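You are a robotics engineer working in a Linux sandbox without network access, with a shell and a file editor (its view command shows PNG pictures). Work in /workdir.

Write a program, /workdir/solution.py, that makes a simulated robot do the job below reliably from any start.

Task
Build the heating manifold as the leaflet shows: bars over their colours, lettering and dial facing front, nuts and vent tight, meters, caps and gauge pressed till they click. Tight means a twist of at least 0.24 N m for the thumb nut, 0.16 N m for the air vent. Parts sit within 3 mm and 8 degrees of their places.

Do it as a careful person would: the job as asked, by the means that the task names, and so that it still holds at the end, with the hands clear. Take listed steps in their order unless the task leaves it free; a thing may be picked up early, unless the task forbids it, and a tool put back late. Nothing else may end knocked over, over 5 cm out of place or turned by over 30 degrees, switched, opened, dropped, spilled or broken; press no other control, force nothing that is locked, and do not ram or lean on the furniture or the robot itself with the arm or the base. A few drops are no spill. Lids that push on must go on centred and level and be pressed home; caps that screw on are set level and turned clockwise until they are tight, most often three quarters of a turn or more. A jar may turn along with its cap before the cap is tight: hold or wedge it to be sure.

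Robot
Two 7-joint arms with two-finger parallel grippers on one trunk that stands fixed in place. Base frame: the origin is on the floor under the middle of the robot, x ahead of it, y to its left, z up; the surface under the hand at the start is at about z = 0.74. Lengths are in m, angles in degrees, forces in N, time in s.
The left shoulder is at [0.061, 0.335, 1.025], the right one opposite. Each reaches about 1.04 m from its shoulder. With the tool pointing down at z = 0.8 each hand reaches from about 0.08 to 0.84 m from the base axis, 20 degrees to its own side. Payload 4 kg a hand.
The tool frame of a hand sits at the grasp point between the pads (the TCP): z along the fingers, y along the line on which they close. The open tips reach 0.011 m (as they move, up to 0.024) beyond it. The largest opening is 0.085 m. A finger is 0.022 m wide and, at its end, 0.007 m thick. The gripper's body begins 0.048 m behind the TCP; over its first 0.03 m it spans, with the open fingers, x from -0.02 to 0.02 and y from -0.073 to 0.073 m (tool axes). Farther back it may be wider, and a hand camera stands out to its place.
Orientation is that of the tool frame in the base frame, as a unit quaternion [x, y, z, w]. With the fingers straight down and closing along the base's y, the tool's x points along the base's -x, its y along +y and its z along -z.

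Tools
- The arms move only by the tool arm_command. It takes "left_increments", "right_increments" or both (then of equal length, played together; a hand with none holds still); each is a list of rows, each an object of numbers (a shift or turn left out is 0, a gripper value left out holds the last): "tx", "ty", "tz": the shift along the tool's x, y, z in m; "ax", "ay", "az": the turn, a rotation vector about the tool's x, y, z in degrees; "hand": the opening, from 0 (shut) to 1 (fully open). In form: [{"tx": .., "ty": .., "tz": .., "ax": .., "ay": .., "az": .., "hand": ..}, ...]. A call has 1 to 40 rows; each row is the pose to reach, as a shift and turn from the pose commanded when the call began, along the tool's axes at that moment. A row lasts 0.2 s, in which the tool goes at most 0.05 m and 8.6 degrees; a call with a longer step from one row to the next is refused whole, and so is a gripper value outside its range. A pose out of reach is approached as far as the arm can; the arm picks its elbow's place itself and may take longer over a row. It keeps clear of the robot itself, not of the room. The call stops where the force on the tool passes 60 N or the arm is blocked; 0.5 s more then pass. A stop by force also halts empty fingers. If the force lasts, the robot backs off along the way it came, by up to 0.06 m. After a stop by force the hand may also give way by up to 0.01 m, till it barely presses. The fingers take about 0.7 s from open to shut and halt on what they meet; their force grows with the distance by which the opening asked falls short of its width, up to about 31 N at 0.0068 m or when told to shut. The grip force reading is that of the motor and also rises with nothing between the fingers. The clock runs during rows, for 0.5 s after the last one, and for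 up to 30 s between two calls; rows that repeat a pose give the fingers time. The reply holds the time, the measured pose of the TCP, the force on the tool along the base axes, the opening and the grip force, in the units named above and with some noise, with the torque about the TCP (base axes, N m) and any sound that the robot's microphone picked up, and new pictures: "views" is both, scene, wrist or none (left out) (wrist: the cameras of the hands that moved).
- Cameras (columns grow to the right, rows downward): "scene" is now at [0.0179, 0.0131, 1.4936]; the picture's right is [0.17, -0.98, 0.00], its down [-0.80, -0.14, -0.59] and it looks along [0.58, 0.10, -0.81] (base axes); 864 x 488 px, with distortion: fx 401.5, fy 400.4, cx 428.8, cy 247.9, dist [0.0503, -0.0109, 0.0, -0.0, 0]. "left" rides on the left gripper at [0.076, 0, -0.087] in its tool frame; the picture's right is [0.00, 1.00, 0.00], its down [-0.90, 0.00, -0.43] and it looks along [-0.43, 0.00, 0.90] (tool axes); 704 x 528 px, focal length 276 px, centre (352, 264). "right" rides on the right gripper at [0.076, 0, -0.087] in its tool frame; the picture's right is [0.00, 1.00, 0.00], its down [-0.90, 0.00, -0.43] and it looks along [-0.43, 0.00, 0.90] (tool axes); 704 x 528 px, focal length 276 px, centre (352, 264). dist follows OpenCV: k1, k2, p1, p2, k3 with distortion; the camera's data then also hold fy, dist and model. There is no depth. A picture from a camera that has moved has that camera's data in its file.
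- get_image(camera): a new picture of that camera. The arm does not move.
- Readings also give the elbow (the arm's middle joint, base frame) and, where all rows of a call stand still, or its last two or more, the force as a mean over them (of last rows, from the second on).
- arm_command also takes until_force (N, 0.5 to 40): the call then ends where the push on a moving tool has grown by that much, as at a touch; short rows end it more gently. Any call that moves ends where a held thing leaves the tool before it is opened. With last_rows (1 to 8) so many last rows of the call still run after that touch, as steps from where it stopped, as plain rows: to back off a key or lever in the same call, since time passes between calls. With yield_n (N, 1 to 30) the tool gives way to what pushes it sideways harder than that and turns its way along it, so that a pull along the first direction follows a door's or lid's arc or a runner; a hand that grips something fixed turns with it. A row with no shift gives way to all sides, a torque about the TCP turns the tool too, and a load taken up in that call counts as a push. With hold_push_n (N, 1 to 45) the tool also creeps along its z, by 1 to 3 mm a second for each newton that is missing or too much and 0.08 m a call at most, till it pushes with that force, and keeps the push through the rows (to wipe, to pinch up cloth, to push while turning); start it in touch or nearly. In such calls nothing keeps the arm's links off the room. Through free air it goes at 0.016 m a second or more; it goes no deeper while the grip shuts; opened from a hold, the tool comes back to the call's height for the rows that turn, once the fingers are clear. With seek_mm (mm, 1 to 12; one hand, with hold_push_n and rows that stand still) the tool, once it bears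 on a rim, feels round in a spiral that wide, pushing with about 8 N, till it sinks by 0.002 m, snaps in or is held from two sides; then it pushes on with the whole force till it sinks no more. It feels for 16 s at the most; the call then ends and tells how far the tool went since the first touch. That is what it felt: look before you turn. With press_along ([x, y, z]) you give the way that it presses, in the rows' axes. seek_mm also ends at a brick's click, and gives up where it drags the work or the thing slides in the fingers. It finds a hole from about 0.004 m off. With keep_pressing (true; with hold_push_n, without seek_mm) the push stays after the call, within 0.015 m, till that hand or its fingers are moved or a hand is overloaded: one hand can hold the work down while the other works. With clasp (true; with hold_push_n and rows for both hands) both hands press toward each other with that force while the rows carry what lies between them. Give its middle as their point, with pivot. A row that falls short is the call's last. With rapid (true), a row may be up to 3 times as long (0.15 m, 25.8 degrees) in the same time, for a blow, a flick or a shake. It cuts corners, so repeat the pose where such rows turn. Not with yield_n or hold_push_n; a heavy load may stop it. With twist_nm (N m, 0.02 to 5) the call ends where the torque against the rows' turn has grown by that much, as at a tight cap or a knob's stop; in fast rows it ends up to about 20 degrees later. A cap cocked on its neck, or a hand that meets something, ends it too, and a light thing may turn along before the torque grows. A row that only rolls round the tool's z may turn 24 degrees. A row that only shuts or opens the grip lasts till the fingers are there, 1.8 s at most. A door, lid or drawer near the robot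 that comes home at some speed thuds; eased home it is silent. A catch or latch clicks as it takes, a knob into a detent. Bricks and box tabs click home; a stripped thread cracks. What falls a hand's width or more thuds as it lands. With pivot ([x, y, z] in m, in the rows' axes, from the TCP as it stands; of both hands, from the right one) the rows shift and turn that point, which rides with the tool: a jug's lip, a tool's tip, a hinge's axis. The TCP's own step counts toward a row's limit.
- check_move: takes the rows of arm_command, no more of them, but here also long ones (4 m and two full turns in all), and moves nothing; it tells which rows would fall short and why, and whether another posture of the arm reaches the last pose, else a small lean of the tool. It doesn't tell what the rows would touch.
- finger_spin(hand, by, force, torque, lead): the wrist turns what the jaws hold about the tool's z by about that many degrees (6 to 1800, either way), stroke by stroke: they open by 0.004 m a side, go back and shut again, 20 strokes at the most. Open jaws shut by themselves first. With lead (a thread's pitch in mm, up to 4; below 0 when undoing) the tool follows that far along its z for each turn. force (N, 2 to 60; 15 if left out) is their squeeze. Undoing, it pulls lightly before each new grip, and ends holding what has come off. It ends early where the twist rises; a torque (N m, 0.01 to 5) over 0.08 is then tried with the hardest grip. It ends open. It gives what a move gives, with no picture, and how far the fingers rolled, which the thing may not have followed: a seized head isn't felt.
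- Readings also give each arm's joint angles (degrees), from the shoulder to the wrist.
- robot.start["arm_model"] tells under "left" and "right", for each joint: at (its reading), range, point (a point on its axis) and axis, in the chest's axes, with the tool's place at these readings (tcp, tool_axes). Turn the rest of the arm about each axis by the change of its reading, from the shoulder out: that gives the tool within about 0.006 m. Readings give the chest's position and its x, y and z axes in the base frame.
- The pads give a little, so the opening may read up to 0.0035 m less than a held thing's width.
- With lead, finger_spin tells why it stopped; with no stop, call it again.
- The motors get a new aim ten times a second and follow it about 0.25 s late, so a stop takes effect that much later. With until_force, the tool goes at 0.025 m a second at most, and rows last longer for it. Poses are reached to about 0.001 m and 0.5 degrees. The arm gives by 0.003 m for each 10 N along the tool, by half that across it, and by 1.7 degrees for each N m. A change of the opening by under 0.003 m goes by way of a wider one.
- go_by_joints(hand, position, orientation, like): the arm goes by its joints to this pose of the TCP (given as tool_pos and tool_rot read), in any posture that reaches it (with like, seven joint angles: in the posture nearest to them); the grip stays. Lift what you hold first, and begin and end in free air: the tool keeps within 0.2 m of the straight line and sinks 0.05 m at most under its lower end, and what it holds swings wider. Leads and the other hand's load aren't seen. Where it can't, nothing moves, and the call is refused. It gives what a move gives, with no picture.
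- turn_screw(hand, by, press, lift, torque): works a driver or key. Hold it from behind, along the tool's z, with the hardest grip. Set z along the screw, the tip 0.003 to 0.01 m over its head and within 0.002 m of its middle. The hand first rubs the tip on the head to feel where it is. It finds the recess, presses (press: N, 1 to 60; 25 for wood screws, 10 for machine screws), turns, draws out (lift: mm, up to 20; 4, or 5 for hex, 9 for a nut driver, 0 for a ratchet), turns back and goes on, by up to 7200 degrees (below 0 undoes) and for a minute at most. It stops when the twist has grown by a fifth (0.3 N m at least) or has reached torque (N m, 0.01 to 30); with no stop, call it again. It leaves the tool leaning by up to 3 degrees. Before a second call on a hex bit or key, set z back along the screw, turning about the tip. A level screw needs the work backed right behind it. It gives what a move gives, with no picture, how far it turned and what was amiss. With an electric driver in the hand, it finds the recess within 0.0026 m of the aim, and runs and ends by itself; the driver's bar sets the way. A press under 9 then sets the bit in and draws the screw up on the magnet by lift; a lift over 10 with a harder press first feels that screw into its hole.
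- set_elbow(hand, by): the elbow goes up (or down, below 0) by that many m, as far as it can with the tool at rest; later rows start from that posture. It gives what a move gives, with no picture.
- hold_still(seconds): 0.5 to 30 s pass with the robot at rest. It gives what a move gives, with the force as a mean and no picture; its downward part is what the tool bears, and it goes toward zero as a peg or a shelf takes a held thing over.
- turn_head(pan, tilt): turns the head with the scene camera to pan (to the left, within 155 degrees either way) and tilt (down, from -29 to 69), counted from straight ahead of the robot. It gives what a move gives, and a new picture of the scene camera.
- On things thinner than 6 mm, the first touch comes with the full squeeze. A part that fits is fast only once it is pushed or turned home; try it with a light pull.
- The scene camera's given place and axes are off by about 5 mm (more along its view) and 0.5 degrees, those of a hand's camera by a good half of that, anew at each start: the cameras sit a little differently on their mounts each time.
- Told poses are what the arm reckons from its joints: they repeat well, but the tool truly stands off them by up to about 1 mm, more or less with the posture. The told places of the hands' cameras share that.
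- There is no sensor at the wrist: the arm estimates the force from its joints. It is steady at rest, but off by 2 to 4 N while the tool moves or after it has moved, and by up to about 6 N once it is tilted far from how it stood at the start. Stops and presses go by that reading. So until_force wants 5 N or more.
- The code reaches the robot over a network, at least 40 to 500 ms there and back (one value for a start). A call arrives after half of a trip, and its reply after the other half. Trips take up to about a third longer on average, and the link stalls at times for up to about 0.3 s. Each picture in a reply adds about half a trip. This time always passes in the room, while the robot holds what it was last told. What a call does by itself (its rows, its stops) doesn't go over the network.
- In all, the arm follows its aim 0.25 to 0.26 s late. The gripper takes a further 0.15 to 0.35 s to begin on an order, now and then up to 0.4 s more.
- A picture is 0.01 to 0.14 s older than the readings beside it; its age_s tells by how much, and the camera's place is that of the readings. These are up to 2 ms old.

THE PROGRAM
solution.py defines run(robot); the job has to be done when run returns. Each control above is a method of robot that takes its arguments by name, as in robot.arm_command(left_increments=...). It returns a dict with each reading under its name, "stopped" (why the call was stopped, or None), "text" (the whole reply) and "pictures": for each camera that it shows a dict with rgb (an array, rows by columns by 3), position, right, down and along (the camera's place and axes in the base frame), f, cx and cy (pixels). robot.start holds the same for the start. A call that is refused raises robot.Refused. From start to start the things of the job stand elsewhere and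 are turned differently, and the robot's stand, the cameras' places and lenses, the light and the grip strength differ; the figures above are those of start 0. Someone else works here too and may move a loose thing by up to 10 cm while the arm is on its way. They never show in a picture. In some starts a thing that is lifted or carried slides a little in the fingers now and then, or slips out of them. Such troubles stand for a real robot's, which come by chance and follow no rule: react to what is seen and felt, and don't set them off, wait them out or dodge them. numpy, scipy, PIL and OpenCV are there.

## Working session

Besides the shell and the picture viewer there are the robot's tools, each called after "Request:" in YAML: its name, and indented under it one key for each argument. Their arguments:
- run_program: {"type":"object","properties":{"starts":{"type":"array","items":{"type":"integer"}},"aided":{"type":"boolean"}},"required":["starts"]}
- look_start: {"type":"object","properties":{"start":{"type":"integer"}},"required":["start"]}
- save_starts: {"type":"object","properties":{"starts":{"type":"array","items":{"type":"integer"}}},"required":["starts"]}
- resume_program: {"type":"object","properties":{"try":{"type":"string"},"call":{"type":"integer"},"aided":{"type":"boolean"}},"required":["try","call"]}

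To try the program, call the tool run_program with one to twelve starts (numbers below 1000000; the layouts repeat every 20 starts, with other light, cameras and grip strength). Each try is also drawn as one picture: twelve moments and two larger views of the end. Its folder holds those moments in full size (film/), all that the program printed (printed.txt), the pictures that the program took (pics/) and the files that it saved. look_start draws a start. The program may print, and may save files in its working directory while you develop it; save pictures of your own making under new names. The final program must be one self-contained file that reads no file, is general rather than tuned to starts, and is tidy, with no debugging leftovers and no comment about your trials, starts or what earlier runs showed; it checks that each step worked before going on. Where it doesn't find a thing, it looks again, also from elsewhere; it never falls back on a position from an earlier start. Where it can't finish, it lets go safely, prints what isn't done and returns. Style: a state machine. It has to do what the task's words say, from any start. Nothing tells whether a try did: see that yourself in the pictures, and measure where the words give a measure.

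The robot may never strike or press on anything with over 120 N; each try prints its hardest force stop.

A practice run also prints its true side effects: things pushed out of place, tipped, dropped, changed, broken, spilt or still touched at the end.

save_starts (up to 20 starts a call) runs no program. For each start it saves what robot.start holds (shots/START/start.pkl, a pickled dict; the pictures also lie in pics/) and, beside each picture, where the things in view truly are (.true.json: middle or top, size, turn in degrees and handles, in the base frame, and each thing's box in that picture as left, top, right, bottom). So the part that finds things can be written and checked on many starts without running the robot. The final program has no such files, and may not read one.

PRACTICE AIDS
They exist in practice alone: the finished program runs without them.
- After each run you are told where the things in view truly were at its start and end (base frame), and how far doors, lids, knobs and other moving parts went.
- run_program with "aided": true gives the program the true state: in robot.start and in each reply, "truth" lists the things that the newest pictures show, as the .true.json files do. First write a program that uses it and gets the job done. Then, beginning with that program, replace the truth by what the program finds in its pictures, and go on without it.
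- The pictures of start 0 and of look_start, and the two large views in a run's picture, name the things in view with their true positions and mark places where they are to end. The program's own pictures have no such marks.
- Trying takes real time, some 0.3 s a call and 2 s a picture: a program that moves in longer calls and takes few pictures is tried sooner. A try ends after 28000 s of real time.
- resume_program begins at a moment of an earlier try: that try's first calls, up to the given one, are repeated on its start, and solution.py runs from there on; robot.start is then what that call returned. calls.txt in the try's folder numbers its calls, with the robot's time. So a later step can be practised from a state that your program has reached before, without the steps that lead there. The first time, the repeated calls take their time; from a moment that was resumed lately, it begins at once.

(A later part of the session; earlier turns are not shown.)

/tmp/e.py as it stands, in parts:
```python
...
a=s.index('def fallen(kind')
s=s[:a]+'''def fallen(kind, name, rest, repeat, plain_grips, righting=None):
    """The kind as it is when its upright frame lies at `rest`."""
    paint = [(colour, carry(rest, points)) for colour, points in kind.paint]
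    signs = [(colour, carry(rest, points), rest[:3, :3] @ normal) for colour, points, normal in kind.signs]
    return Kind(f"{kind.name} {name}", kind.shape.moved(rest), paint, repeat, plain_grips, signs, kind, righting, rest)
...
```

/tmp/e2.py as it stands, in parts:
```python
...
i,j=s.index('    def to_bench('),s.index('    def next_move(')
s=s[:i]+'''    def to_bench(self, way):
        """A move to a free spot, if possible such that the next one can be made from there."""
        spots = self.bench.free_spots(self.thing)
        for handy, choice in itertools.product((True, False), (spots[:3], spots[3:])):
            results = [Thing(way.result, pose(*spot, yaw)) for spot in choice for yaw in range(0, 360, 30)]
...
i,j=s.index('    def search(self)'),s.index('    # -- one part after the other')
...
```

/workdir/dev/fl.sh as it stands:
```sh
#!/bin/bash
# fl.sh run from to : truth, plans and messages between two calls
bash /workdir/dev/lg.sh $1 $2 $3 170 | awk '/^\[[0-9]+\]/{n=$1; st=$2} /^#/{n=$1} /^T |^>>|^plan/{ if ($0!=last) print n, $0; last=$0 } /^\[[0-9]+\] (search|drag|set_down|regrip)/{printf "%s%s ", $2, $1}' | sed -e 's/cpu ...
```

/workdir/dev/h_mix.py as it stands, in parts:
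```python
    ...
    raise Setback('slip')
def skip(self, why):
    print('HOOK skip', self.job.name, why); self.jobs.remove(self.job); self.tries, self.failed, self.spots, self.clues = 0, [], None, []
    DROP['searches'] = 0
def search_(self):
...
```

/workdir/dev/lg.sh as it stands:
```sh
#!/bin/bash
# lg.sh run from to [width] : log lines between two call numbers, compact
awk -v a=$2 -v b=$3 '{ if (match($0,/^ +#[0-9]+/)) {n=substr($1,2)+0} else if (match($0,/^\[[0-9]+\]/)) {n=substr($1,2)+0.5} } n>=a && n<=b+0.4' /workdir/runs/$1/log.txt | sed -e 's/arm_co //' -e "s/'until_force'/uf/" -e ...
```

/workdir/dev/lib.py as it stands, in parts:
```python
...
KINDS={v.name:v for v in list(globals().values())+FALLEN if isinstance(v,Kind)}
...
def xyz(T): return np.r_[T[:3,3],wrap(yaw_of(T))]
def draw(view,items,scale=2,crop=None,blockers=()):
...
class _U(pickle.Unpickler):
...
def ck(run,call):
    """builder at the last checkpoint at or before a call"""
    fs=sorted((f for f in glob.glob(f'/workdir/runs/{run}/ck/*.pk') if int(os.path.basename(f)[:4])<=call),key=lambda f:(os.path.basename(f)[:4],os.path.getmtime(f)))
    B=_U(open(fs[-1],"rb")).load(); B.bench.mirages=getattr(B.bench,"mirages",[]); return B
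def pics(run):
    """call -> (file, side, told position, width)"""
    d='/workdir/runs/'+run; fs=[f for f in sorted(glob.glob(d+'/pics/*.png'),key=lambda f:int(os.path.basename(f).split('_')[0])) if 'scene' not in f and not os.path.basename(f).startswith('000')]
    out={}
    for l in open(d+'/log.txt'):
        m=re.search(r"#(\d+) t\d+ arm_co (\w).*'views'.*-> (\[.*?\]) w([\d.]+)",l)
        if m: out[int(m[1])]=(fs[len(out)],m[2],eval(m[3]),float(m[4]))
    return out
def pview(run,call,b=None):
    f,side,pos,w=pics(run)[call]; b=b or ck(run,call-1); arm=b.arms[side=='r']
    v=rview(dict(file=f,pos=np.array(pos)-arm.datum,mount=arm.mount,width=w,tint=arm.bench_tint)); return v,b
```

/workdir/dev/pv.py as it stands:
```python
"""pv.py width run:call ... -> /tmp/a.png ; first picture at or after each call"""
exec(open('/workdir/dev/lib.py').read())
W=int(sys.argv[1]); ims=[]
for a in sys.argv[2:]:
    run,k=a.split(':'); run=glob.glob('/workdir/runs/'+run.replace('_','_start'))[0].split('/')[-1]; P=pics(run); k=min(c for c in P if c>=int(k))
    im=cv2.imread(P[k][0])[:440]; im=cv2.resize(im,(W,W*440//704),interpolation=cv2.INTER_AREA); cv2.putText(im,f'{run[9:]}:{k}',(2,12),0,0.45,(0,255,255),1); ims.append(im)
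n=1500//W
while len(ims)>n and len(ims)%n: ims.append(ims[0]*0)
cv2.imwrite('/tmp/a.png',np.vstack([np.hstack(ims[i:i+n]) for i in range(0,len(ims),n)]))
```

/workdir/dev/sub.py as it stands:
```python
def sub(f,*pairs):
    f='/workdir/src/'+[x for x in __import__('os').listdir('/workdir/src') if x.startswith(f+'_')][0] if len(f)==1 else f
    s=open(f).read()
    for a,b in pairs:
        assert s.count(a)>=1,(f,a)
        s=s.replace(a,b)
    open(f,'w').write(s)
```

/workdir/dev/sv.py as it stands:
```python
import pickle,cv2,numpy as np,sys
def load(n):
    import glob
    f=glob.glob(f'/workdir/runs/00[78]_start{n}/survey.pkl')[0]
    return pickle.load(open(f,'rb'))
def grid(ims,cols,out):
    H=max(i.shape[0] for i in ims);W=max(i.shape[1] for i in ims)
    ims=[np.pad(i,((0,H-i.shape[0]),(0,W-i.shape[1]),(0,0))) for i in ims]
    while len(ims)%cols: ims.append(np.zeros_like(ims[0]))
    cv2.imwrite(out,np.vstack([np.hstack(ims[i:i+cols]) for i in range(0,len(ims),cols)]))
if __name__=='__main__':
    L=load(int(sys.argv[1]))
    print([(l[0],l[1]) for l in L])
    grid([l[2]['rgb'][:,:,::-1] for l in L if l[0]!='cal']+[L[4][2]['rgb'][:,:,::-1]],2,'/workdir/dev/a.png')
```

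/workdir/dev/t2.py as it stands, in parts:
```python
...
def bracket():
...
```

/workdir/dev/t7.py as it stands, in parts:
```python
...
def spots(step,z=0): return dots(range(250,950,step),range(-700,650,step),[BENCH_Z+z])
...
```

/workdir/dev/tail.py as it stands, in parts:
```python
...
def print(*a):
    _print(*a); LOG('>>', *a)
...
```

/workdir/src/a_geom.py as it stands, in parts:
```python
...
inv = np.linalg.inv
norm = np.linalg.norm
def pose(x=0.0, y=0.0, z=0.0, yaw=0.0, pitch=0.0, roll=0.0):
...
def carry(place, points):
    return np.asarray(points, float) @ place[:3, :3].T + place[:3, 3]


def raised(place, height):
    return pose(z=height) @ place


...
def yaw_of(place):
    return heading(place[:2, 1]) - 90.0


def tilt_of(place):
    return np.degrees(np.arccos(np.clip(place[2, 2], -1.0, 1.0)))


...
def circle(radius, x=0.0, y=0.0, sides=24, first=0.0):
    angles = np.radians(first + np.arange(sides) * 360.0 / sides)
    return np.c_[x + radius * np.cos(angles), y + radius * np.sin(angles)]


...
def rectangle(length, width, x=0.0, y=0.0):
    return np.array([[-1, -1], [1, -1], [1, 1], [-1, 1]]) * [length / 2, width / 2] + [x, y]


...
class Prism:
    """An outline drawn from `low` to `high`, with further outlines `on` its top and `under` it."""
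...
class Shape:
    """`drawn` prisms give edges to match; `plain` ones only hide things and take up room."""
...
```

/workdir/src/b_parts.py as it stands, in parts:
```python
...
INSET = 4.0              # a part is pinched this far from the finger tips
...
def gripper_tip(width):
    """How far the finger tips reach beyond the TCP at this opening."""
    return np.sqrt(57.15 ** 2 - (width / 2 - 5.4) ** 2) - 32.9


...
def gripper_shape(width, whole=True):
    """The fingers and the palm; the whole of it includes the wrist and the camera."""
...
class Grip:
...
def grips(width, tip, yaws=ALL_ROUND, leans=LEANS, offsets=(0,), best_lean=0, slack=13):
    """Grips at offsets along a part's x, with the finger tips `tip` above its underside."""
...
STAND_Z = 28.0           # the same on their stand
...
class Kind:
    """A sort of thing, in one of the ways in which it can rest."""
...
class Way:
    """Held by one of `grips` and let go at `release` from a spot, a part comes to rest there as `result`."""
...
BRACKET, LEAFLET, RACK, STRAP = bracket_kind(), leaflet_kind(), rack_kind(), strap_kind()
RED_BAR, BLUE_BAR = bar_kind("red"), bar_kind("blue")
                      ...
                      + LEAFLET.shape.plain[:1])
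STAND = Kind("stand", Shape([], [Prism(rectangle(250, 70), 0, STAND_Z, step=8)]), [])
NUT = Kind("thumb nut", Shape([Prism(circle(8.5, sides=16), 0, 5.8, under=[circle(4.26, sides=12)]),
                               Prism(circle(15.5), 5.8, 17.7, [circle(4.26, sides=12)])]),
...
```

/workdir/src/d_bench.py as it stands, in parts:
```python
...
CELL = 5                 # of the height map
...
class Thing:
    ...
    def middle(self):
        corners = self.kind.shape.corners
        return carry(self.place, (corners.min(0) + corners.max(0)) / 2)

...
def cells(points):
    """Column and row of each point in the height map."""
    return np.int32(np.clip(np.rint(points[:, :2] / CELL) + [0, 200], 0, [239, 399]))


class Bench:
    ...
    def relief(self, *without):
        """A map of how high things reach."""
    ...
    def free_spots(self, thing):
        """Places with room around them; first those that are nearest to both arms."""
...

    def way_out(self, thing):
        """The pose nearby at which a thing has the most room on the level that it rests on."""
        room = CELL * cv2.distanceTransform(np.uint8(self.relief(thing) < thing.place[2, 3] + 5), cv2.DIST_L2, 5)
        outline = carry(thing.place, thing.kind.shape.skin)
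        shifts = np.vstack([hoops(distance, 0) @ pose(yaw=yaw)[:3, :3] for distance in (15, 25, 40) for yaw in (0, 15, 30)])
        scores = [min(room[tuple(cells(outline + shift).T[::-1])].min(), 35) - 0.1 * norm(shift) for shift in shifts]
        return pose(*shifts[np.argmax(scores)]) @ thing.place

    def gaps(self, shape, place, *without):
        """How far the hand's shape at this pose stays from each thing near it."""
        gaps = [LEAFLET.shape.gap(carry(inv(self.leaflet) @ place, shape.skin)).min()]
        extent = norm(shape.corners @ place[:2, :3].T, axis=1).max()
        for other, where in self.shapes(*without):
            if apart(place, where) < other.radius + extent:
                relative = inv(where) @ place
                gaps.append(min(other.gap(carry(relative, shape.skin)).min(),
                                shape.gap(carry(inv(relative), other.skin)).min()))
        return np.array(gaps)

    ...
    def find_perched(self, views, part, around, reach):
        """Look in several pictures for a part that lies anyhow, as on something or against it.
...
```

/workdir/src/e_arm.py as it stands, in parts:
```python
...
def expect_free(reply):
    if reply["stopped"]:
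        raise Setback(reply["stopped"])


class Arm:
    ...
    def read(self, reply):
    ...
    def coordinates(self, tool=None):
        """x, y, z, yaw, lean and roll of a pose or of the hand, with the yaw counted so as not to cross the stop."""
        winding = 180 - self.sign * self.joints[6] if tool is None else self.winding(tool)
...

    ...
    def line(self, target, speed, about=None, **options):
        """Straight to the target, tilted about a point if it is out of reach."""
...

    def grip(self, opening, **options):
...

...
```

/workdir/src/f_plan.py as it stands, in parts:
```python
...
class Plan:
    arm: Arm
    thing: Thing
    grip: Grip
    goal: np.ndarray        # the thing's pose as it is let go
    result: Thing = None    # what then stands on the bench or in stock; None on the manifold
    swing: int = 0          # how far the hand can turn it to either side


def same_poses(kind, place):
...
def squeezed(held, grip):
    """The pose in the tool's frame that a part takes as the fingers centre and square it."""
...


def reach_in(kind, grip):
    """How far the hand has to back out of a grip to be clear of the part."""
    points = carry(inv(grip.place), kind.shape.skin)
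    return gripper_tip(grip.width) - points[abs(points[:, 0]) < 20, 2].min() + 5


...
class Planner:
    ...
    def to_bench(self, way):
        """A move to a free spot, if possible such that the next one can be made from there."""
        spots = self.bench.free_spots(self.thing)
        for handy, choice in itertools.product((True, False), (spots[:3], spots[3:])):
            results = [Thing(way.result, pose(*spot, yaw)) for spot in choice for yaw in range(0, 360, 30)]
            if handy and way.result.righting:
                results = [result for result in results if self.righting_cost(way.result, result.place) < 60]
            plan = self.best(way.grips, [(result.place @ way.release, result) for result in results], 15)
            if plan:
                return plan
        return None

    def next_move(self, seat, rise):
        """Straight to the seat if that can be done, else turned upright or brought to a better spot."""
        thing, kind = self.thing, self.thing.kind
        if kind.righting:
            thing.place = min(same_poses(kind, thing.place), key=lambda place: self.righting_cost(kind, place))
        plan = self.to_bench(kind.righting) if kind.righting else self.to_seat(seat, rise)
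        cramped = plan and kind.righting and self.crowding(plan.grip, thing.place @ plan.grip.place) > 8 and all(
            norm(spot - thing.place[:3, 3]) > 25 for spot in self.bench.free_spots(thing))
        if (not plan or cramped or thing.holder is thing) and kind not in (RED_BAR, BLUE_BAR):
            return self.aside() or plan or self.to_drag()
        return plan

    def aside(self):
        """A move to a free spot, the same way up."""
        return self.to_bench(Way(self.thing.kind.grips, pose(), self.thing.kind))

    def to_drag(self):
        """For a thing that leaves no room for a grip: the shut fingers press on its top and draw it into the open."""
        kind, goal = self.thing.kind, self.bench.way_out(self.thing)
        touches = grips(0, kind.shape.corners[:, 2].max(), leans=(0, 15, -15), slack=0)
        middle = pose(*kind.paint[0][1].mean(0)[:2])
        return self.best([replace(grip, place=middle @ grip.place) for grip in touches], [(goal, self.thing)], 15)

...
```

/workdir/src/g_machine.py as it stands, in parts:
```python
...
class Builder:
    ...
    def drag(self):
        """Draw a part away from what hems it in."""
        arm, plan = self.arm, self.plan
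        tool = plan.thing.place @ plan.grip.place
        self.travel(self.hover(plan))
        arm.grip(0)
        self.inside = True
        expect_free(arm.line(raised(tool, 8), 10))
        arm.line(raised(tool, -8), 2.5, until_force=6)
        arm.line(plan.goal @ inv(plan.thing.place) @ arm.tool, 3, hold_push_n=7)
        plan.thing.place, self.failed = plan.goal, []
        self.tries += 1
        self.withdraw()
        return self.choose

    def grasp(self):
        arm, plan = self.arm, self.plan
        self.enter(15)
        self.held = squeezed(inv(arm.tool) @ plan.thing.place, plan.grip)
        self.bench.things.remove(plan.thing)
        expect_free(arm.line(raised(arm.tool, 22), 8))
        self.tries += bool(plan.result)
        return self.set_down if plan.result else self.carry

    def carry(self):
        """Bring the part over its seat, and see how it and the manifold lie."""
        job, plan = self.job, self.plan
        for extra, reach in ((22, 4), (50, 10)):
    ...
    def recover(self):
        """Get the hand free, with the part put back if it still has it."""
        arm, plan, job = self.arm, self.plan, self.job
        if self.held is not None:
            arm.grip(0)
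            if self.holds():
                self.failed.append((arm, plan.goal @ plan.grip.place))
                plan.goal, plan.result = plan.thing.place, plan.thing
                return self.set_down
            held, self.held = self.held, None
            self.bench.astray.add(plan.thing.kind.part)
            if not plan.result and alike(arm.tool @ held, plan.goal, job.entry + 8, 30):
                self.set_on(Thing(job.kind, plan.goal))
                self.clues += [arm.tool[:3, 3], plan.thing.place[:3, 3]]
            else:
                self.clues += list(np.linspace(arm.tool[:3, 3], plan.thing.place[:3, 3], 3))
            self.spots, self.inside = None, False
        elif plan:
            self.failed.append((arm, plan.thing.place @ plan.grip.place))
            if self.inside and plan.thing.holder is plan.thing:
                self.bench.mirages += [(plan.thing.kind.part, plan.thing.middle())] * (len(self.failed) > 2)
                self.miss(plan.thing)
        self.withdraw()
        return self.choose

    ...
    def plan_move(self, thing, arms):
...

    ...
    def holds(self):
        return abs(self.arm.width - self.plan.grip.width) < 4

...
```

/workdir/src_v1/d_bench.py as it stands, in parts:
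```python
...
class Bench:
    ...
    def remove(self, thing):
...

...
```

View /tmp/a.png

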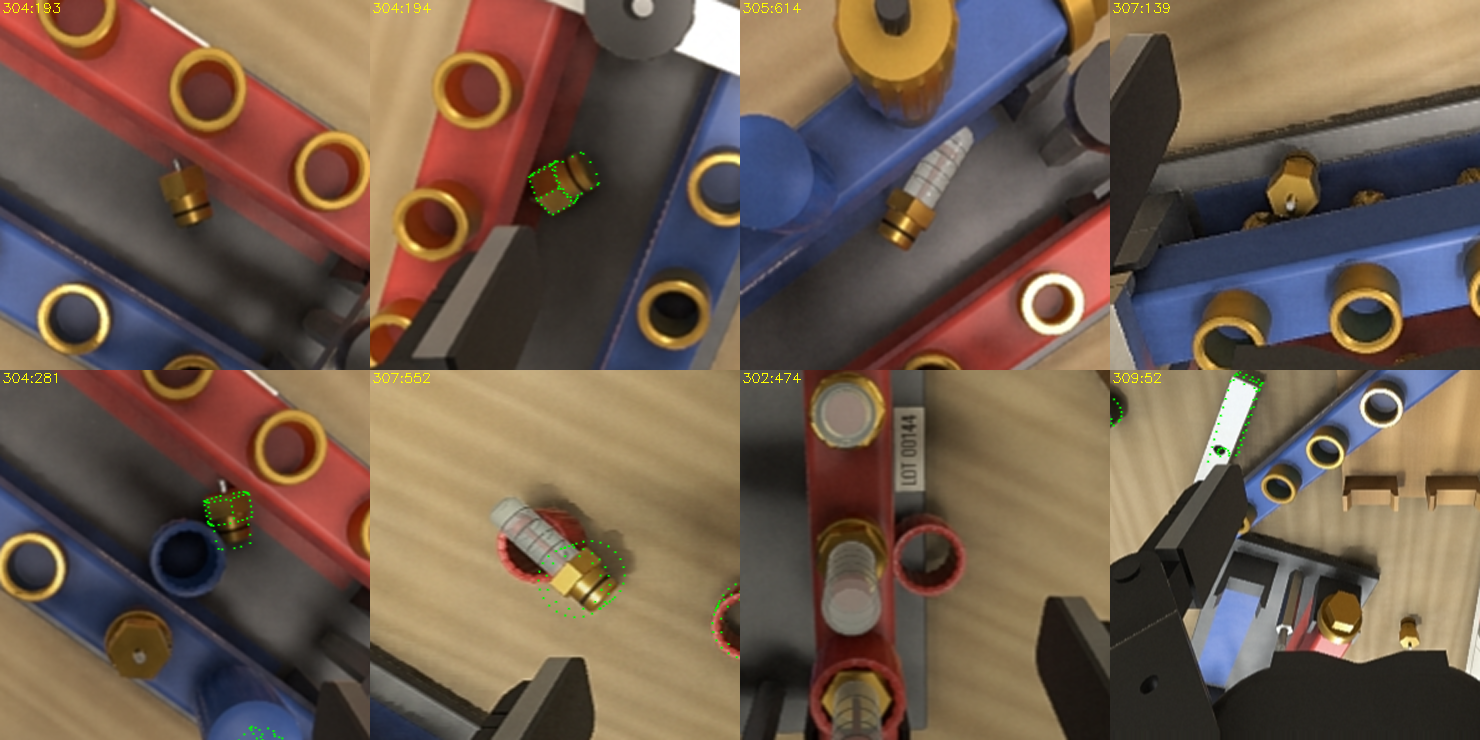

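```bash
cd /workdir && cat > dev/t29.py <<'EOF'
"""plans for hunted things"""
exec(open('/workdir/dev/lib.py').read())
D=pickle.load(open('/workdir/dev/ds2.pk','rb'))
try: C=pickle.load(open('/tmp/t29.pk','rb'))
except Exception: C={}
for i in map(int,sys.argv[1].split(',')):
    run,n,calls,name,tr=D[i]
    f=glob.glob(f'/workdir/runs/{run}/ck/{n:04d}_search.pk')[0]; B=_U(open(f,'rb')).load(); b=B.bench; part=KINDS[name]; b.mirages=[]; b.missing=[]
    if i not in C:
        s,t=b.find_perched([pview(run,c,B)[0] for c in calls],part,B.spots[0][0],130); C[i]=(t.kind.name,t.place)
    t=Thing(KINDS[C[i][0]],C[i][1].copy()); t.holder=t; b.things.append(t); B.failed=[]
    B.job=next(j for j in B.jobs if j.kind is part and not j.done)
    t0=time.time(); p=B.plan_move(t,B.arms)
    rel=(inv(b.bracket.place)@pose(*t.middle()))[:3,3].round()
    print(i,run[9:],t.kind.name,rel,'tilt%.0f'%tilt_of(t.place),'%.0fs'%(time.time()-t0),p and (p.arm.side,'drag' if not p.grip.width else 'grip w%.0f cost%.0f'%(p.grip.width,p.grip.cost),p.arm.coordinates(t.place@p.grip.place).round(),'gap%.1f'%b.gaps(gripper_shape(p.grip.opening),t.place@p.grip.place,t).min(),p.goal[:3,3].round()),flush=True)
pickle.dump(C,open('/tmp/t29.pk','wb'))
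EOF
python3 dev/t29.py 24,38,46,26,52,20,8,9,14,19,22,25,30,39,42,45,47,55,70,74,78 | tr -d "'(),"
```

```text
24 304 insert [-34. -21.  21.] tilt21 1s None
38 305 meter on its side [66. 21. 23.] tilt1 5s None
46 307 insert [-57.  67.  28.] tilt1 1s None
26 304 cap [-29.   9.  32.] tilt1 2s right grip w34 cost6 array[485. -63. 793. 178.  10.  -1.] gap7.2 array[ 350. -250.  740.]
52 307 meter on its side [ 67. 189.  34.] tilt6 2s right grip w60 cost14 array[619.   7. 782. 159.  -5.  -3.] gap6.3 array[ 460. -270.  740.]
20 302 collar [-47. -78.  24.] tilt5 1s right grip w34 cost6 array[ 561. -171.  784.  112.   13.    4.] gap6.0 array[ 350. -170.  740.]
8 301 collar [ 268. -266.   29.] tilt1 0s right grip w34 cost0 array[ 727. -294.  787.  163.   -1.    1.] gap8.1 array[350. -10. 740.]
9 301 gauge on its face [ 209. -198.   32.] tilt5 2s right grip w46 cost0 array[ 691. -202.  784.  149.    3.    4.] gap4.4 array[350. -50. 740.]
14 302 air vent [  14. -200.   37.] tilt22 1s right grip w31 cost0 array[ 663. -245.  797.  217.    9.   21.] gap29.4 array[350.  10. 740.]
19 302 meter [ 112. -165.   50.] tilt1 0s right grip w16 cost0 array[ 741. -180.  807.  194.   -1.   -1.] gap25.6 array[350.  10. 740.]
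22 303 gauge on its face [-127.  607.   29.] tilt7 2s right grip w46 cost26 array[ 671. -420.  783.  201.   -4.    5.] gap4.3 array[460. -70. 740.]
25 304 insert [-269. -222.   32.] tilt3 0s right grip w20 cost0 array[ 706. -311.  795.  216.    1.   -3.] gap5.4 array[350.   0. 740.]
30 304 collar [-109.  -36.  101.] tilt29 1s right grip w34 cost6 array[ 526. -153.  860.  216.  -13.  -18.] gap7.7 array[ 350. -250.  740.]
39 305 collar [116. -39.  85.] tilt1 1s left grip w34 cost6 array[535. -74. 845. 135.  -9.   0.] gap7.0 array[ 360. -110.  740.]
42 305 gauge on its other rim [352. 120.  41.] tilt2 3s right grip w22 cost0 array[ 699. -296.  792.  112.    1.   -2.] gap10.8 array[ 360. -110.  740.]
45 307 insert [-78. -42.  88.] tilt31 0s left grip w20 cost6 array[434. 195. 851. 134.  20.   7.] gap4.7 array[620. 100. 740.]
47 307 meter on its side [199. 416.  33.] tilt26 4s right grip w16 cost60 array[ 812. -168.  792.  183.   -5.    8.] gap5.8 array[690. 100. 740.]
55 307 meter [310. 375.  48.] tilt1 0s right grip w16 cost0 array[ 749. -270.  805.  187.   -1.    1.] gap23.0 array[ 450. -130.  740.]
70 313 air vent on its side [302.  79.  34.] tilt1 2s right grip w31 cost0 array[ 701. -284.  785.  272.   -0.    1.] gap6.1 array[ 360. -110.  740.]
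74 313 meter [225. 111.  46.] tilt1 0s right grip w16 cost0 array[ 731. -212.  802.  189.   -1.    0.] gap21.2 array[ 360. -110.  740.]
78 313 gauge on its face [344.  58.  32.] tilt35 2s right grip w71 cost37 array[ 684. -336.  778.  170.   16.  -23.] gap5.1 array[360. 110. 740.]
```

```bash
cd /workdir && cat > /tmp/e3.py <<'EOF'
import sys; sys.path.insert(0,'/workdir/dev')
from sub import sub
s=open('/workdir/src/d_bench.py').read()
i,j=s.index('    def way_out('),s.index('    def gaps(')
s=s[:i]+'''    def way_out(self, thing, level, enough):
        """The short shift that gives a thing the most room, or enough, from all that is higher than `level`."""
        room = CELL * cv2.distanceTransform(np.uint8(self.relief(thing) < level), cv2.DIST_L2, 5)
        outline = carry(thing.place, thing.kind.shape.skin)
        shifts = np.vstack([np.c_[circle(distance), np.zeros(24)] for distance in (0, 8, 15, 25, 40)])
        scores = [min(room[tuple(cells(outline + shift).T[::-1])].min(), enough) - 0.1 * norm(shift) for shift in shifts]
        return pose(*shifts[np.argmax(scores)])

'''+s[j:]
open('/workdir/src/d_bench.py','w').write(s)
sub('f',('''        kind, goal = self.thing.kind, self.bench.way_out(self.thing)
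''','''        kind, place = self.thing.kind, self.thing.place
        goal = self.bench.way_out(self.thing, place[2, 3] + 5, 35) @ place
'''),
('''    swing: int = 0          # how far the hand can turn it to either side
''','''    swing: int = 0          # how far the hand can turn it to either side
    rough: bool = False     # any hold will do
'''),
('''def reach_in(kind, grip):''','''def makeshift_grips(thing):
    """Pinches from any side and on any end of a thing."""
    skin, middle = carry(thing.place, thing.kind.shape.skin), thing.middle()
    tips, result = max(skin[:, 2].min() + 2, middle[2] - 8), []
    for grip, x in itertools.product(grips(0, 0), (0, 7, -7, 14, -14, 21, -21)):
        pinch = pose(*middle[:2], tips, yaw_of(grip.place)) @ pose(x) @ pose(yaw=-yaw_of(grip.place)) @ grip.place @ grip.pinch()
        points = carry(inv(pinch), skin)
        between = points[(abs(points[:, 0]) < 9) & (points[:, 2] < INSET), 1]
        if len(between) > 0.15 * len(skin) and 14 < (width := np.ptp(between)) < 70:
            tool = pinch @ pose(0, between.min() + width / 2, INSET - gripper_tip(width))
            result.append(Grip(inv(thing.place) @ tool, width, round(width + 10), grip.cost / 2 + abs(x) + width / 2))
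    return result


def reach_in(kind, grip):'''),
('''            return self.aside() or plan or self.to_drag()
        return plan

    def aside(self):
        """A move to a free spot, the same way up."""
        return self.to_bench(Way(self.thing.kind.grips, pose(), self.thing.kind))
''','''            return self.aside() or plan or kind.part is not STRAP and self.aside(makeshift=True) or self.to_drag()
        return plan

    def aside(self, makeshift=False):
        """A move to a free spot, the same way up."""
        thing = self.thing
        plan = self.to_bench(Way(makeshift_grips(thing) if makeshift else thing.kind.grips, pose(), thing.kind))
        return plan and replace(plan, rough=makeshift or thing.holder is thing)
'''))
sub('g',('''        self.held = squeezed(inv(arm.tool) @ plan.thing.place, plan.grip)
        self.bench.things.remove(plan.thing)
''','''        held = squeezed(inv(arm.tool) @ plan.thing.place, plan.grip)
        if plan.rough:
            self.bench.astray.add(plan.thing.kind.part)
            top = carry(plan.thing.place, plan.thing.kind.shape.corners)[:, 2].max()
            arm.line(self.bench.way_out(plan.thing, top, 7) @ raised(arm.tool, 1), 4, until_force=10)
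            expect_free(arm.line(raised(arm.tool, 15), 4, until_force=14))
        self.held = held
        self.bench.things.remove(plan.thing)
'''),
('''        return abs(self.arm.width - self.plan.grip.width) < 4''','''        width = self.plan.grip.width
        return abs(self.arm.width - width) < (max(width - 6, 4) if self.plan.rough else 4)'''),
("if self.inside and plan.thing.holder is plan.thing:","if self.inside and (plan.rough or plan.thing.holder is plan.thing):"),
('''        plan.thing.place, self.failed = plan.goal, []
''','''        plan.thing.place, self.failed = plan.goal, []
'''))
EOF
python3 /tmp/e3.py; python3 dev/t29.py 24,38,46 | tr -d "'(),"
```

```text
24 304 insert [-34. -21.  21.] tilt21 6s right grip w22 cost28 array[494. -70. 779. 180. -10.   0.] gap2.1 array[350.   0. 740.]
38 305 meter on its side [66. 21. 23.] tilt1 14s None
46 307 insert [-57.  67.  28.] tilt1 3s left grip w20 cost27 array[545. 152. 785. 165.  10.   0.] gap7.2 array[620. 100. 740.]
```

```bash
cd /workdir && grep -n "fell short" runs/02[2-4]_*/log.txt | cut -c1-110 | awk -F: '{print $1,$3,$4}' | uniq -c; bash dev/fl.sh 024_start304 324 520 130 | grep -v " T " | head -40; echo; bash dev/fl.sh 024_start305 68 125 130
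```

```text
      1 runs/024_start303/log.txt >> red bar  the left arm fell short of its goal
      2 runs/024_start304/log.txt >> cap 2  the right arm fell short of its goal
      2 runs/024_start304/log.txt >> cap 3  the right arm fell short of its goal
      7 runs/024_start306/log.txt >> red bar  the left arm fell short of its goal
      7 runs/024_start306/log.txt >> blue bar  the left arm fell short of its goal
      5 runs/024_start306/log.txt >> strap 1  the left arm fell short of its goal
#324 >> cap 2: the right arm fell short of its goal
set_down[325] [334] plan right cap upside down [350,-1,740,-0,0] 360 lean 20 RELAY cap on its side[350,-250,740,-120,0] 
#335 plan right cap upside down [352,-2,740,-0,0] 360 lean 20 RELAY cap on its side[350,-250,740,-120,0] 
set_down[340] #341 >> cap 2: the right arm fell short of its goal
set_down[342] [351] plan right cap upside down [352,-2,740,-0,0] 225 lean 0 RELAY cap upside down[350,0,740,0,0] 
#352 plan right cap upside down [350,-2,740,0,0] 225 lean 0 RELAY cap upside down[350,0,740,0,0] 
set_down[357] [364] plan right cap upside down [350,0,740,0,0] 225 lean -0 RELAY cap upside down[350,0,740,0,0] 
#365 plan right cap upside down [350,-0,740,-0,0] 225 lean 0 RELAY cap upside down[350,0,740,0,0] 
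set_down[370] [377] plan right cap upside down [350,0,740,0,0] 225 lean -0 RELAY cap upside down[350,0,740,0,0] 
#378 plan right cap upside down [350,0,740,0,0] 225 lean 0 RELAY cap upside down[350,0,740,0,0] 
set_down[383] [390] plan right cap upside down [350,0,740,0,0] 225 lean -0 RELAY cap upside down[350,0,740,0,0] 
#391 plan right cap upside down [349,-0,740,0,0] 225 lean 0 RELAY cap upside down[350,0,740,0,0] 
set_down[396] #403 >> HOOK skip cap 2 tries
[403] plan right cap upside down [350,0,740,0,0] 360 lean 20 RELAY cap on its side[350,-250,740,-120,0] 
#404 plan right cap upside down [352,0,740,-0,0] 360 lean 20 RELAY cap on its side[350,-250,740,-120,0] 
set_down[409] #410 >> cap 3: the right arm fell short of its goal
set_down[411] [420] plan right cap upside down [352,0,740,-0,0] 360 lean 20 RELAY cap on its side[350,-250,740,-120,0] 
#421 plan right cap upside down [351,0,740,-0,0] 360 lean 20 RELAY cap on its side[350,-250,740,-120,0] 
set_down[426] #427 >> cap 3: the right arm fell short of its goal
set_down[428] [437] plan right cap upside down [351,0,740,-0,0] 225 lean 0 RELAY cap upside down[350,0,740,0,0] 
#438 plan right cap upside down [349,-0,740,0,0] 225 lean -0 RELAY cap upside down[350,0,740,0,0] 
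set_down[443] [450] plan right cap upside down [350,0,740,0,0] 225 lean -0 RELAY cap upside down[350,0,740,0,0] 
#451 plan right cap upside down [350,0,740,-0,0] 225 lean 0 RELAY cap upside down[350,0,740,0,0] 
set_down[456] [463] plan right cap upside down [350,0,740,0,0] 225 lean -0 RELAY cap upside down[350,0,740,0,0] 
#464 plan right cap upside down [350,-0,740,0,0] 225 lean -0 RELAY cap upside down[350,0,740,0,0] 
set_down[469] [476] plan right cap upside down [350,0,740,0,0] 225 lean -0 RELAY cap upside down[350,0,740,0,0] 
#477 plan right cap upside down [349,-0,740,0,0] 225 lean 0 RELAY cap upside down[350,0,740,0,0] 
set_down[482] [489] plan right cap upside down [350,0,740,0,0] 225 lean -0 RELAY cap upside down[350,0,740,0,0] 
#490 plan right cap upside down [349,-1,740,0,0] 225 lean -0 RELAY cap upside down[350,0,740,0,0] 
set_down[495] [502] plan right cap upside down [350,0,740,0,0] 225 lean -0 RELAY cap upside down[350,0,740,0,0] 
#503 plan right cap upside down [350,-0,740,0,0] 225 lean 0 RELAY cap upside down[350,0,740,0,0] 
set_down[508] [515] plan right cap upside down [350,0,740,0,0] 225 lean -0 RELAY cap upside down[350,0,740,0,0] 
#516 plan right cap upside down [350,0,740,0,0] 225 lean -0 RELAY cap upside down[350,0,740,0,0] 

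#69 T clamp strap [404,80,770,-136,0]
[70] T clamp strap [448,52,748,-8,180]
#72 >> HOOK drop strap 2 [466,21,864]
#72 >> strap 2: slip
search[75] [78] plan left strap upside down [447,51,740,81,0] 142 lean 0 RELAY strap upside down[447,51,740,81,0] 
#81 >> HOOK drag strap upside down [448,51,740,81,0] to [430,69,740,81,0]
#81 plan left strap upside down [448,51,740,81,0] 142 lean 0 RELAY strap upside down[448,51,740,81,0] 
drag[81] #85 T clamp strap [433,68,748,-8,180]
[90] plan left strap upside down [430,69,740,81,0] 82 lean 45 RELAY strap[350,-120,740,30,0] 
#91 plan left strap upside down [432,68,740,82,0] 82 lean 45 RELAY strap[350,-120,740,30,0] 
#95 T clamp strap [433,68,770,-8,180]
set_down[96] [96] T clamp strap [315,-141,830,-60,70]
#97 T clamp strap [314,-141,812,-60,70]
#98 T clamp strap [314,-141,806,-61,70]
#99 T clamp strap [331,-132,799,-61,53]
#100 T clamp strap [357,-117,803,-60,60]
#101 T clamp strap [360,-116,803,-60,61]
#102 T clamp strap [378,-105,808,-60,82]
#103 T clamp strap [299,-152,749,-60,179]
[104] plan right strap [350,-120,740,30,0] 210 lean 0  
#108 >> strap 2: the strap is not where it was
#108 plan right strap [350,-120,740,30,0] 210 lean 0  
[108] plan left strap [301,-150,740,29,0] 30 lean 0  
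#111 >> strap 2: the strap is not where it was
#111 plan left strap [301,-150,740,29,0] 30 lean 0  
[111] plan right strap upside down [298,-152,740,-150,0] 210 lean 45 RELAY strap[350,120,740,-30,0] 
#114 plan right strap upside down [298,-151,740,-150,0] 210 lean 45 RELAY strap[350,120,740,-30,0] 
#118 T clamp strap [299,-152,770,-60,180]
set_down[119] [119] T clamp strap [315,142,830,60,69]
#120 T clamp strap [314,141,811,60,70]
#121 T clamp strap [314,141,806,60,70]
#122 T clamp strap [331,131,799,61,53]
#123 T clamp strap [356,116,803,60,60]
#124 T clamp strap [360,113,803,59,61]
#125 T clamp strap [379,102,808,59,84]
```

```bash
cd /workdir && python3 - <<'EOF'
import json,glob
for s in (9,3):
  f=glob.glob(f'shots/{s}/pics/*scene*.true.json')[0]; t=json.load(open(f)); t=t['things'] if isinstance(t,dict) else t
  for x in t:
    if 'bar' in x['name'] or 'stand' in x['name'] or 'rack' in x['name']: print({k:v for k,v in x.items() if k!='box'})
EOF
python3 dev/pv.py 750 024_309:52 024_309:54 024_301:100 024_300:6
```

```text
{'name': 'manifold bracket', 'centre': [0.549, 0.049, 0.789], 'size': [0.3, 0.164, 0.098], 'yaw': 67.0, 'tilt': 0, 'foot_top_z': [0.74, 0.838]}
{'name': 'red manifold bar', 'centre': [0.746, 0.395, 0.78], 'size': [0.312, 0.041, 0.064], 'yaw': -90.0, 'tilt': 0, 'foot_top_z': [0.748, 0.812]}
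{'name': 'blue manifold bar', 'centre': [0.674, 0.395, 0.78], 'size': [0.312, 0.041, 0.064], 'yaw': -90.0, 'tilt': 0, 'foot_top_z': [0.748, 0.812]}
{'name': 'manifold bracket', 'centre': [0.408, 0.132, 0.789], 'size': [0.3, 0.164, 0.098], 'yaw': -165.0, 'tilt': 0, 'foot_top_z': [0.74, 0.838]}
{'name': 'red manifold bar', 'centre': [0.729, 0.401, 0.78], 'size': [0.312, 0.041, 0.064], 'yaw': -87.0, 'tilt': 0, 'foot_top_z': [0.748, 0.812]}
{'name': 'blue manifold bar', 'centre': [0.658, 0.397, 0.78], 'size': [0.312, 0.041, 0.064], 'yaw': -87.0, 'tilt': 0, 'foot_top_z': [0.748, 0.812]}
```

View /tmp/a.png

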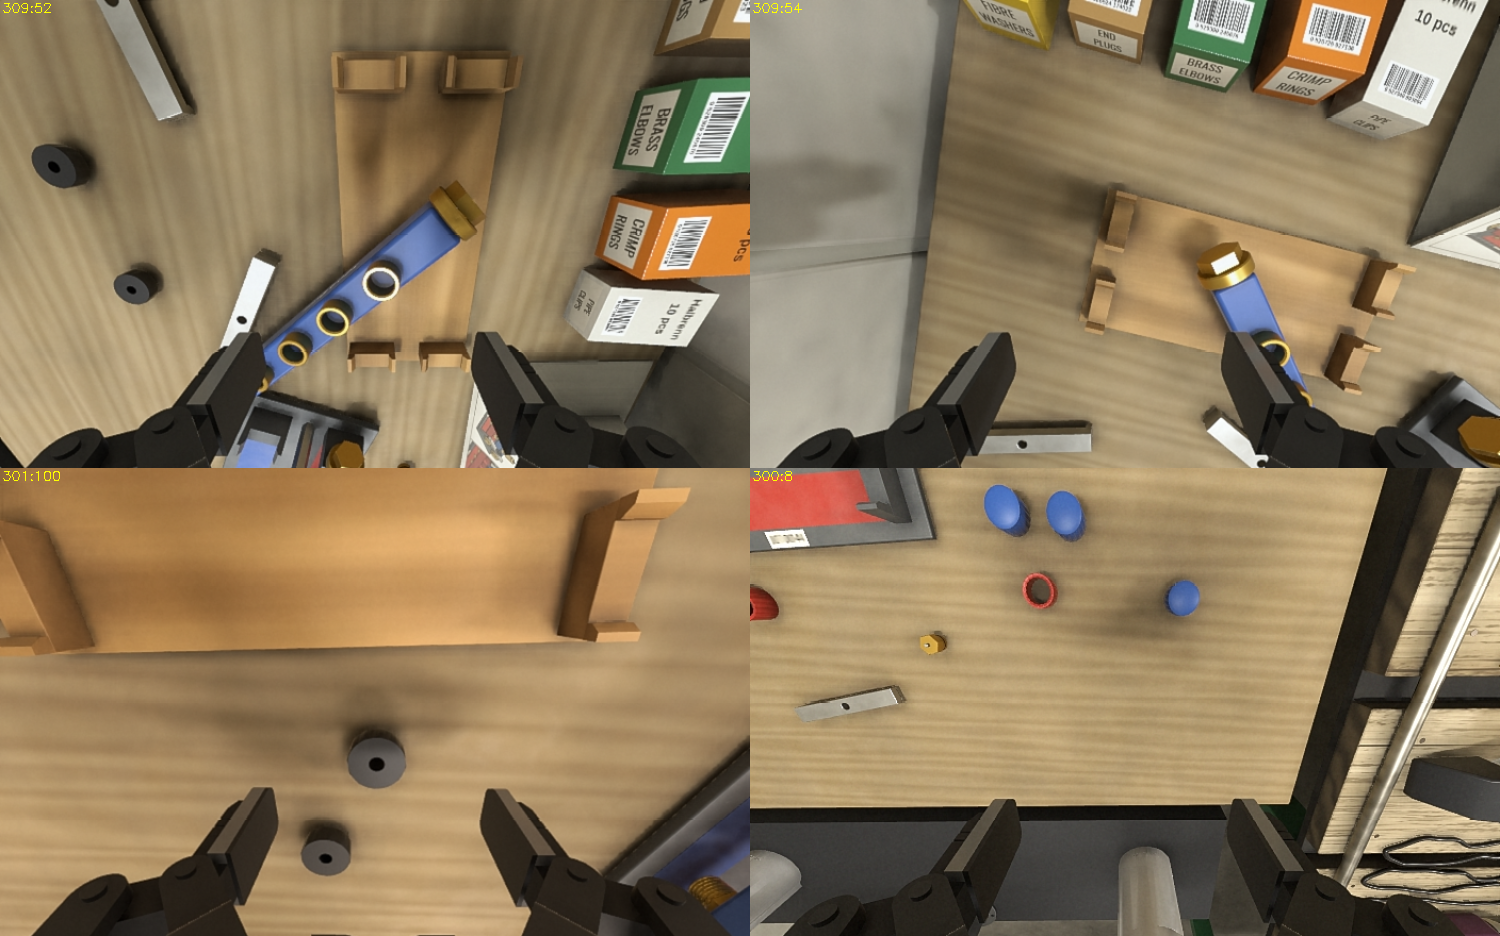

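```bash
cd /workdir && cat > /tmp/t30.py <<'EOF'
exec(open('/workdir/dev/lib.py').read())
B=ck('024_start309',40); st=[t for t in B.bench.things if t.kind is STAND]
print([xyz(t.place) for t in st])
def model(L=250,W=46,h=4,X=117,w=16,top=44):
    pr=[Prism(rectangle(L,W),0,h)]
    for x in (X,-X):
        pr+= [Prism(rectangle(w,46,x),h,28)]+[Prism(rectangle(w,5,x,y),28,top) for y in (20.5,-20.5)]
    return Shape(pr)
ims=[]
for c in (52,54,53):
    v,_=pview('024_start309',min(k for k in pics('024_start309') if k>=c),B)
    ims.append(draw(v,[(model(*map(float,sys.argv[1:])),t.place) for t in st],3,25))
H=max(i.shape[0] for i in ims[:2]); cv2.imwrite('/tmp/a.png',np.hstack([cv2.copyMakeBorder(i,0,H-i.shape[0],0,0,0) for i in ims[:2]]))
EOF
python3 /tmp/t30.py
```

```text
[array([745.74, 393.83, 740.  , -89.9 ]), array([674.12, 393.9 , 740.  , -90.01])]
```

View /tmp/a.png

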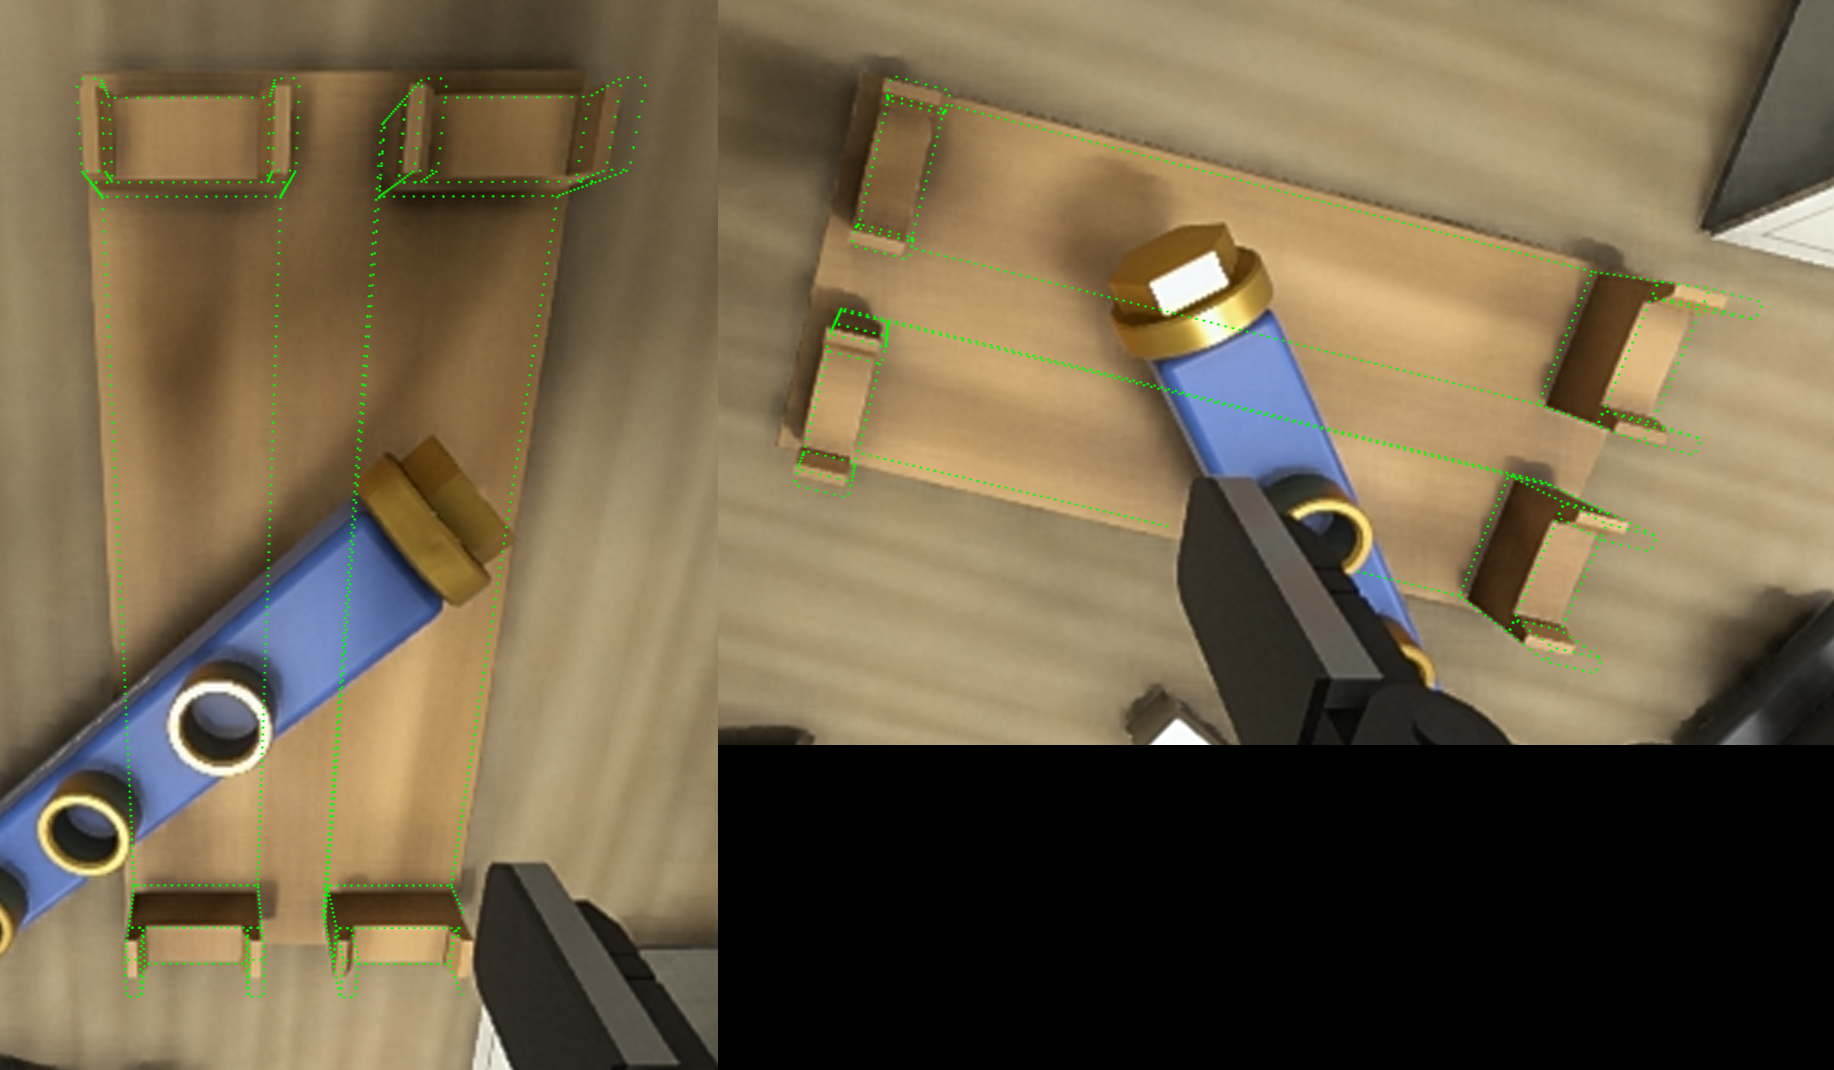

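```bash
cd /workdir && cat > /tmp/e4.py <<'EOF'
import sys; sys.path.insert(0,'/workdir/dev')
from sub import sub
sub('b',('''STAND = Kind("stand", Shape([], [Prism(rectangle(250, 70), 0, STAND_Z, step=8)]), [])
''','''STAND = Kind("stand", Shape([], [Prism(rectangle(270, 72), 0, 3, step=8),
                                 *(Prism(rectangle(16, width, x, y), 0, top, step=8) for x in (117, -117)
                                   for width, y, top in ((46, 0, STAND_Z), (4, 21, 36), (4, -21, 36)))]), [])
'''))
sub('f',('''        spots = self.bench.free_spots(self.thing)
        for handy''','''        thing = self.thing
        spots = [spot for spot in self.bench.free_spots(thing)
                 if way.result is not thing.kind or norm(spot - thing.place[:3, 3]) > 30]
        for handy'''),
('''            norm(spot - thing.place[:3, 3]) > 25 for spot in self.bench.free_spots(thing))''','''            norm(spot - thing.place[:3, 3]) > 25 for spot in self.bench.free_spots(thing))'''))
s=open('/workdir/dev/h_mix.py').read()
s=s.replace("def skip(self, why):\n","def skip(self, why):\n    if 'bar' in self.job.name: print('HOOK skip', self.job.name, why); raise StopIteration\n")
open('/workdir/dev/h_mix.py','w').write(s)
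EOF
python3 /tmp/e4.py; cat > /tmp/t31.py <<'EOF'
exec(open('/workdir/dev/lib.py').read())
run='024_start309'; B=ck(run,49); b=B.bench; b.missing=[]; b.things=[t for t in b.things if t.kind is not BLUE_BAR]
P=sorted(k for k in pics(run) if k>=50); print(P[:8])
for cs,reach,at in (((51,54),130,(630,332)),((52,53),130,(660,380)),((51,52,54),30,(630,332))):
    V=[pview(run,c,B)[0] for c in cs]; t0=time.time()
    s,t=b.find_perched(V,BLUE_BAR,np.array([*at,780.]),reach); print(cs,'%.2f'%s,t and (xyz(t.place),tilt_of(t.place)),time.time()-t0)
t.holder=t; b.things.append(t); B.failed=[]; p=B.plan_move(t,B.arms); print(p and (p.arm.side,p.arm.coordinates(t.place@p.grip.place)))
cv2.imwrite('/tmp/a.png',draw(V[1],[(t.kind.shape,t.place)],2,25))
EOF
python3 /tmp/t31.py
```

```text
[50, 51, 52, 53, 54, 55, 56, 57]
(51, 54) 0.37 (array([629.97, 328.07, 779.91,  42.12]), np.float64(173.73887586126148)) 2.109762191772461
(52, 53) 0.55 (array([627.28, 330.72, 786.95,  44.54]), np.float64(170.68901217488641)) 2.0095458030700684
(51, 52, 54) 0.50 (array([626.54, 331.12, 792.88,  41.71]), np.float64(160.77907083980702)) 2.0471463203430176
None
```

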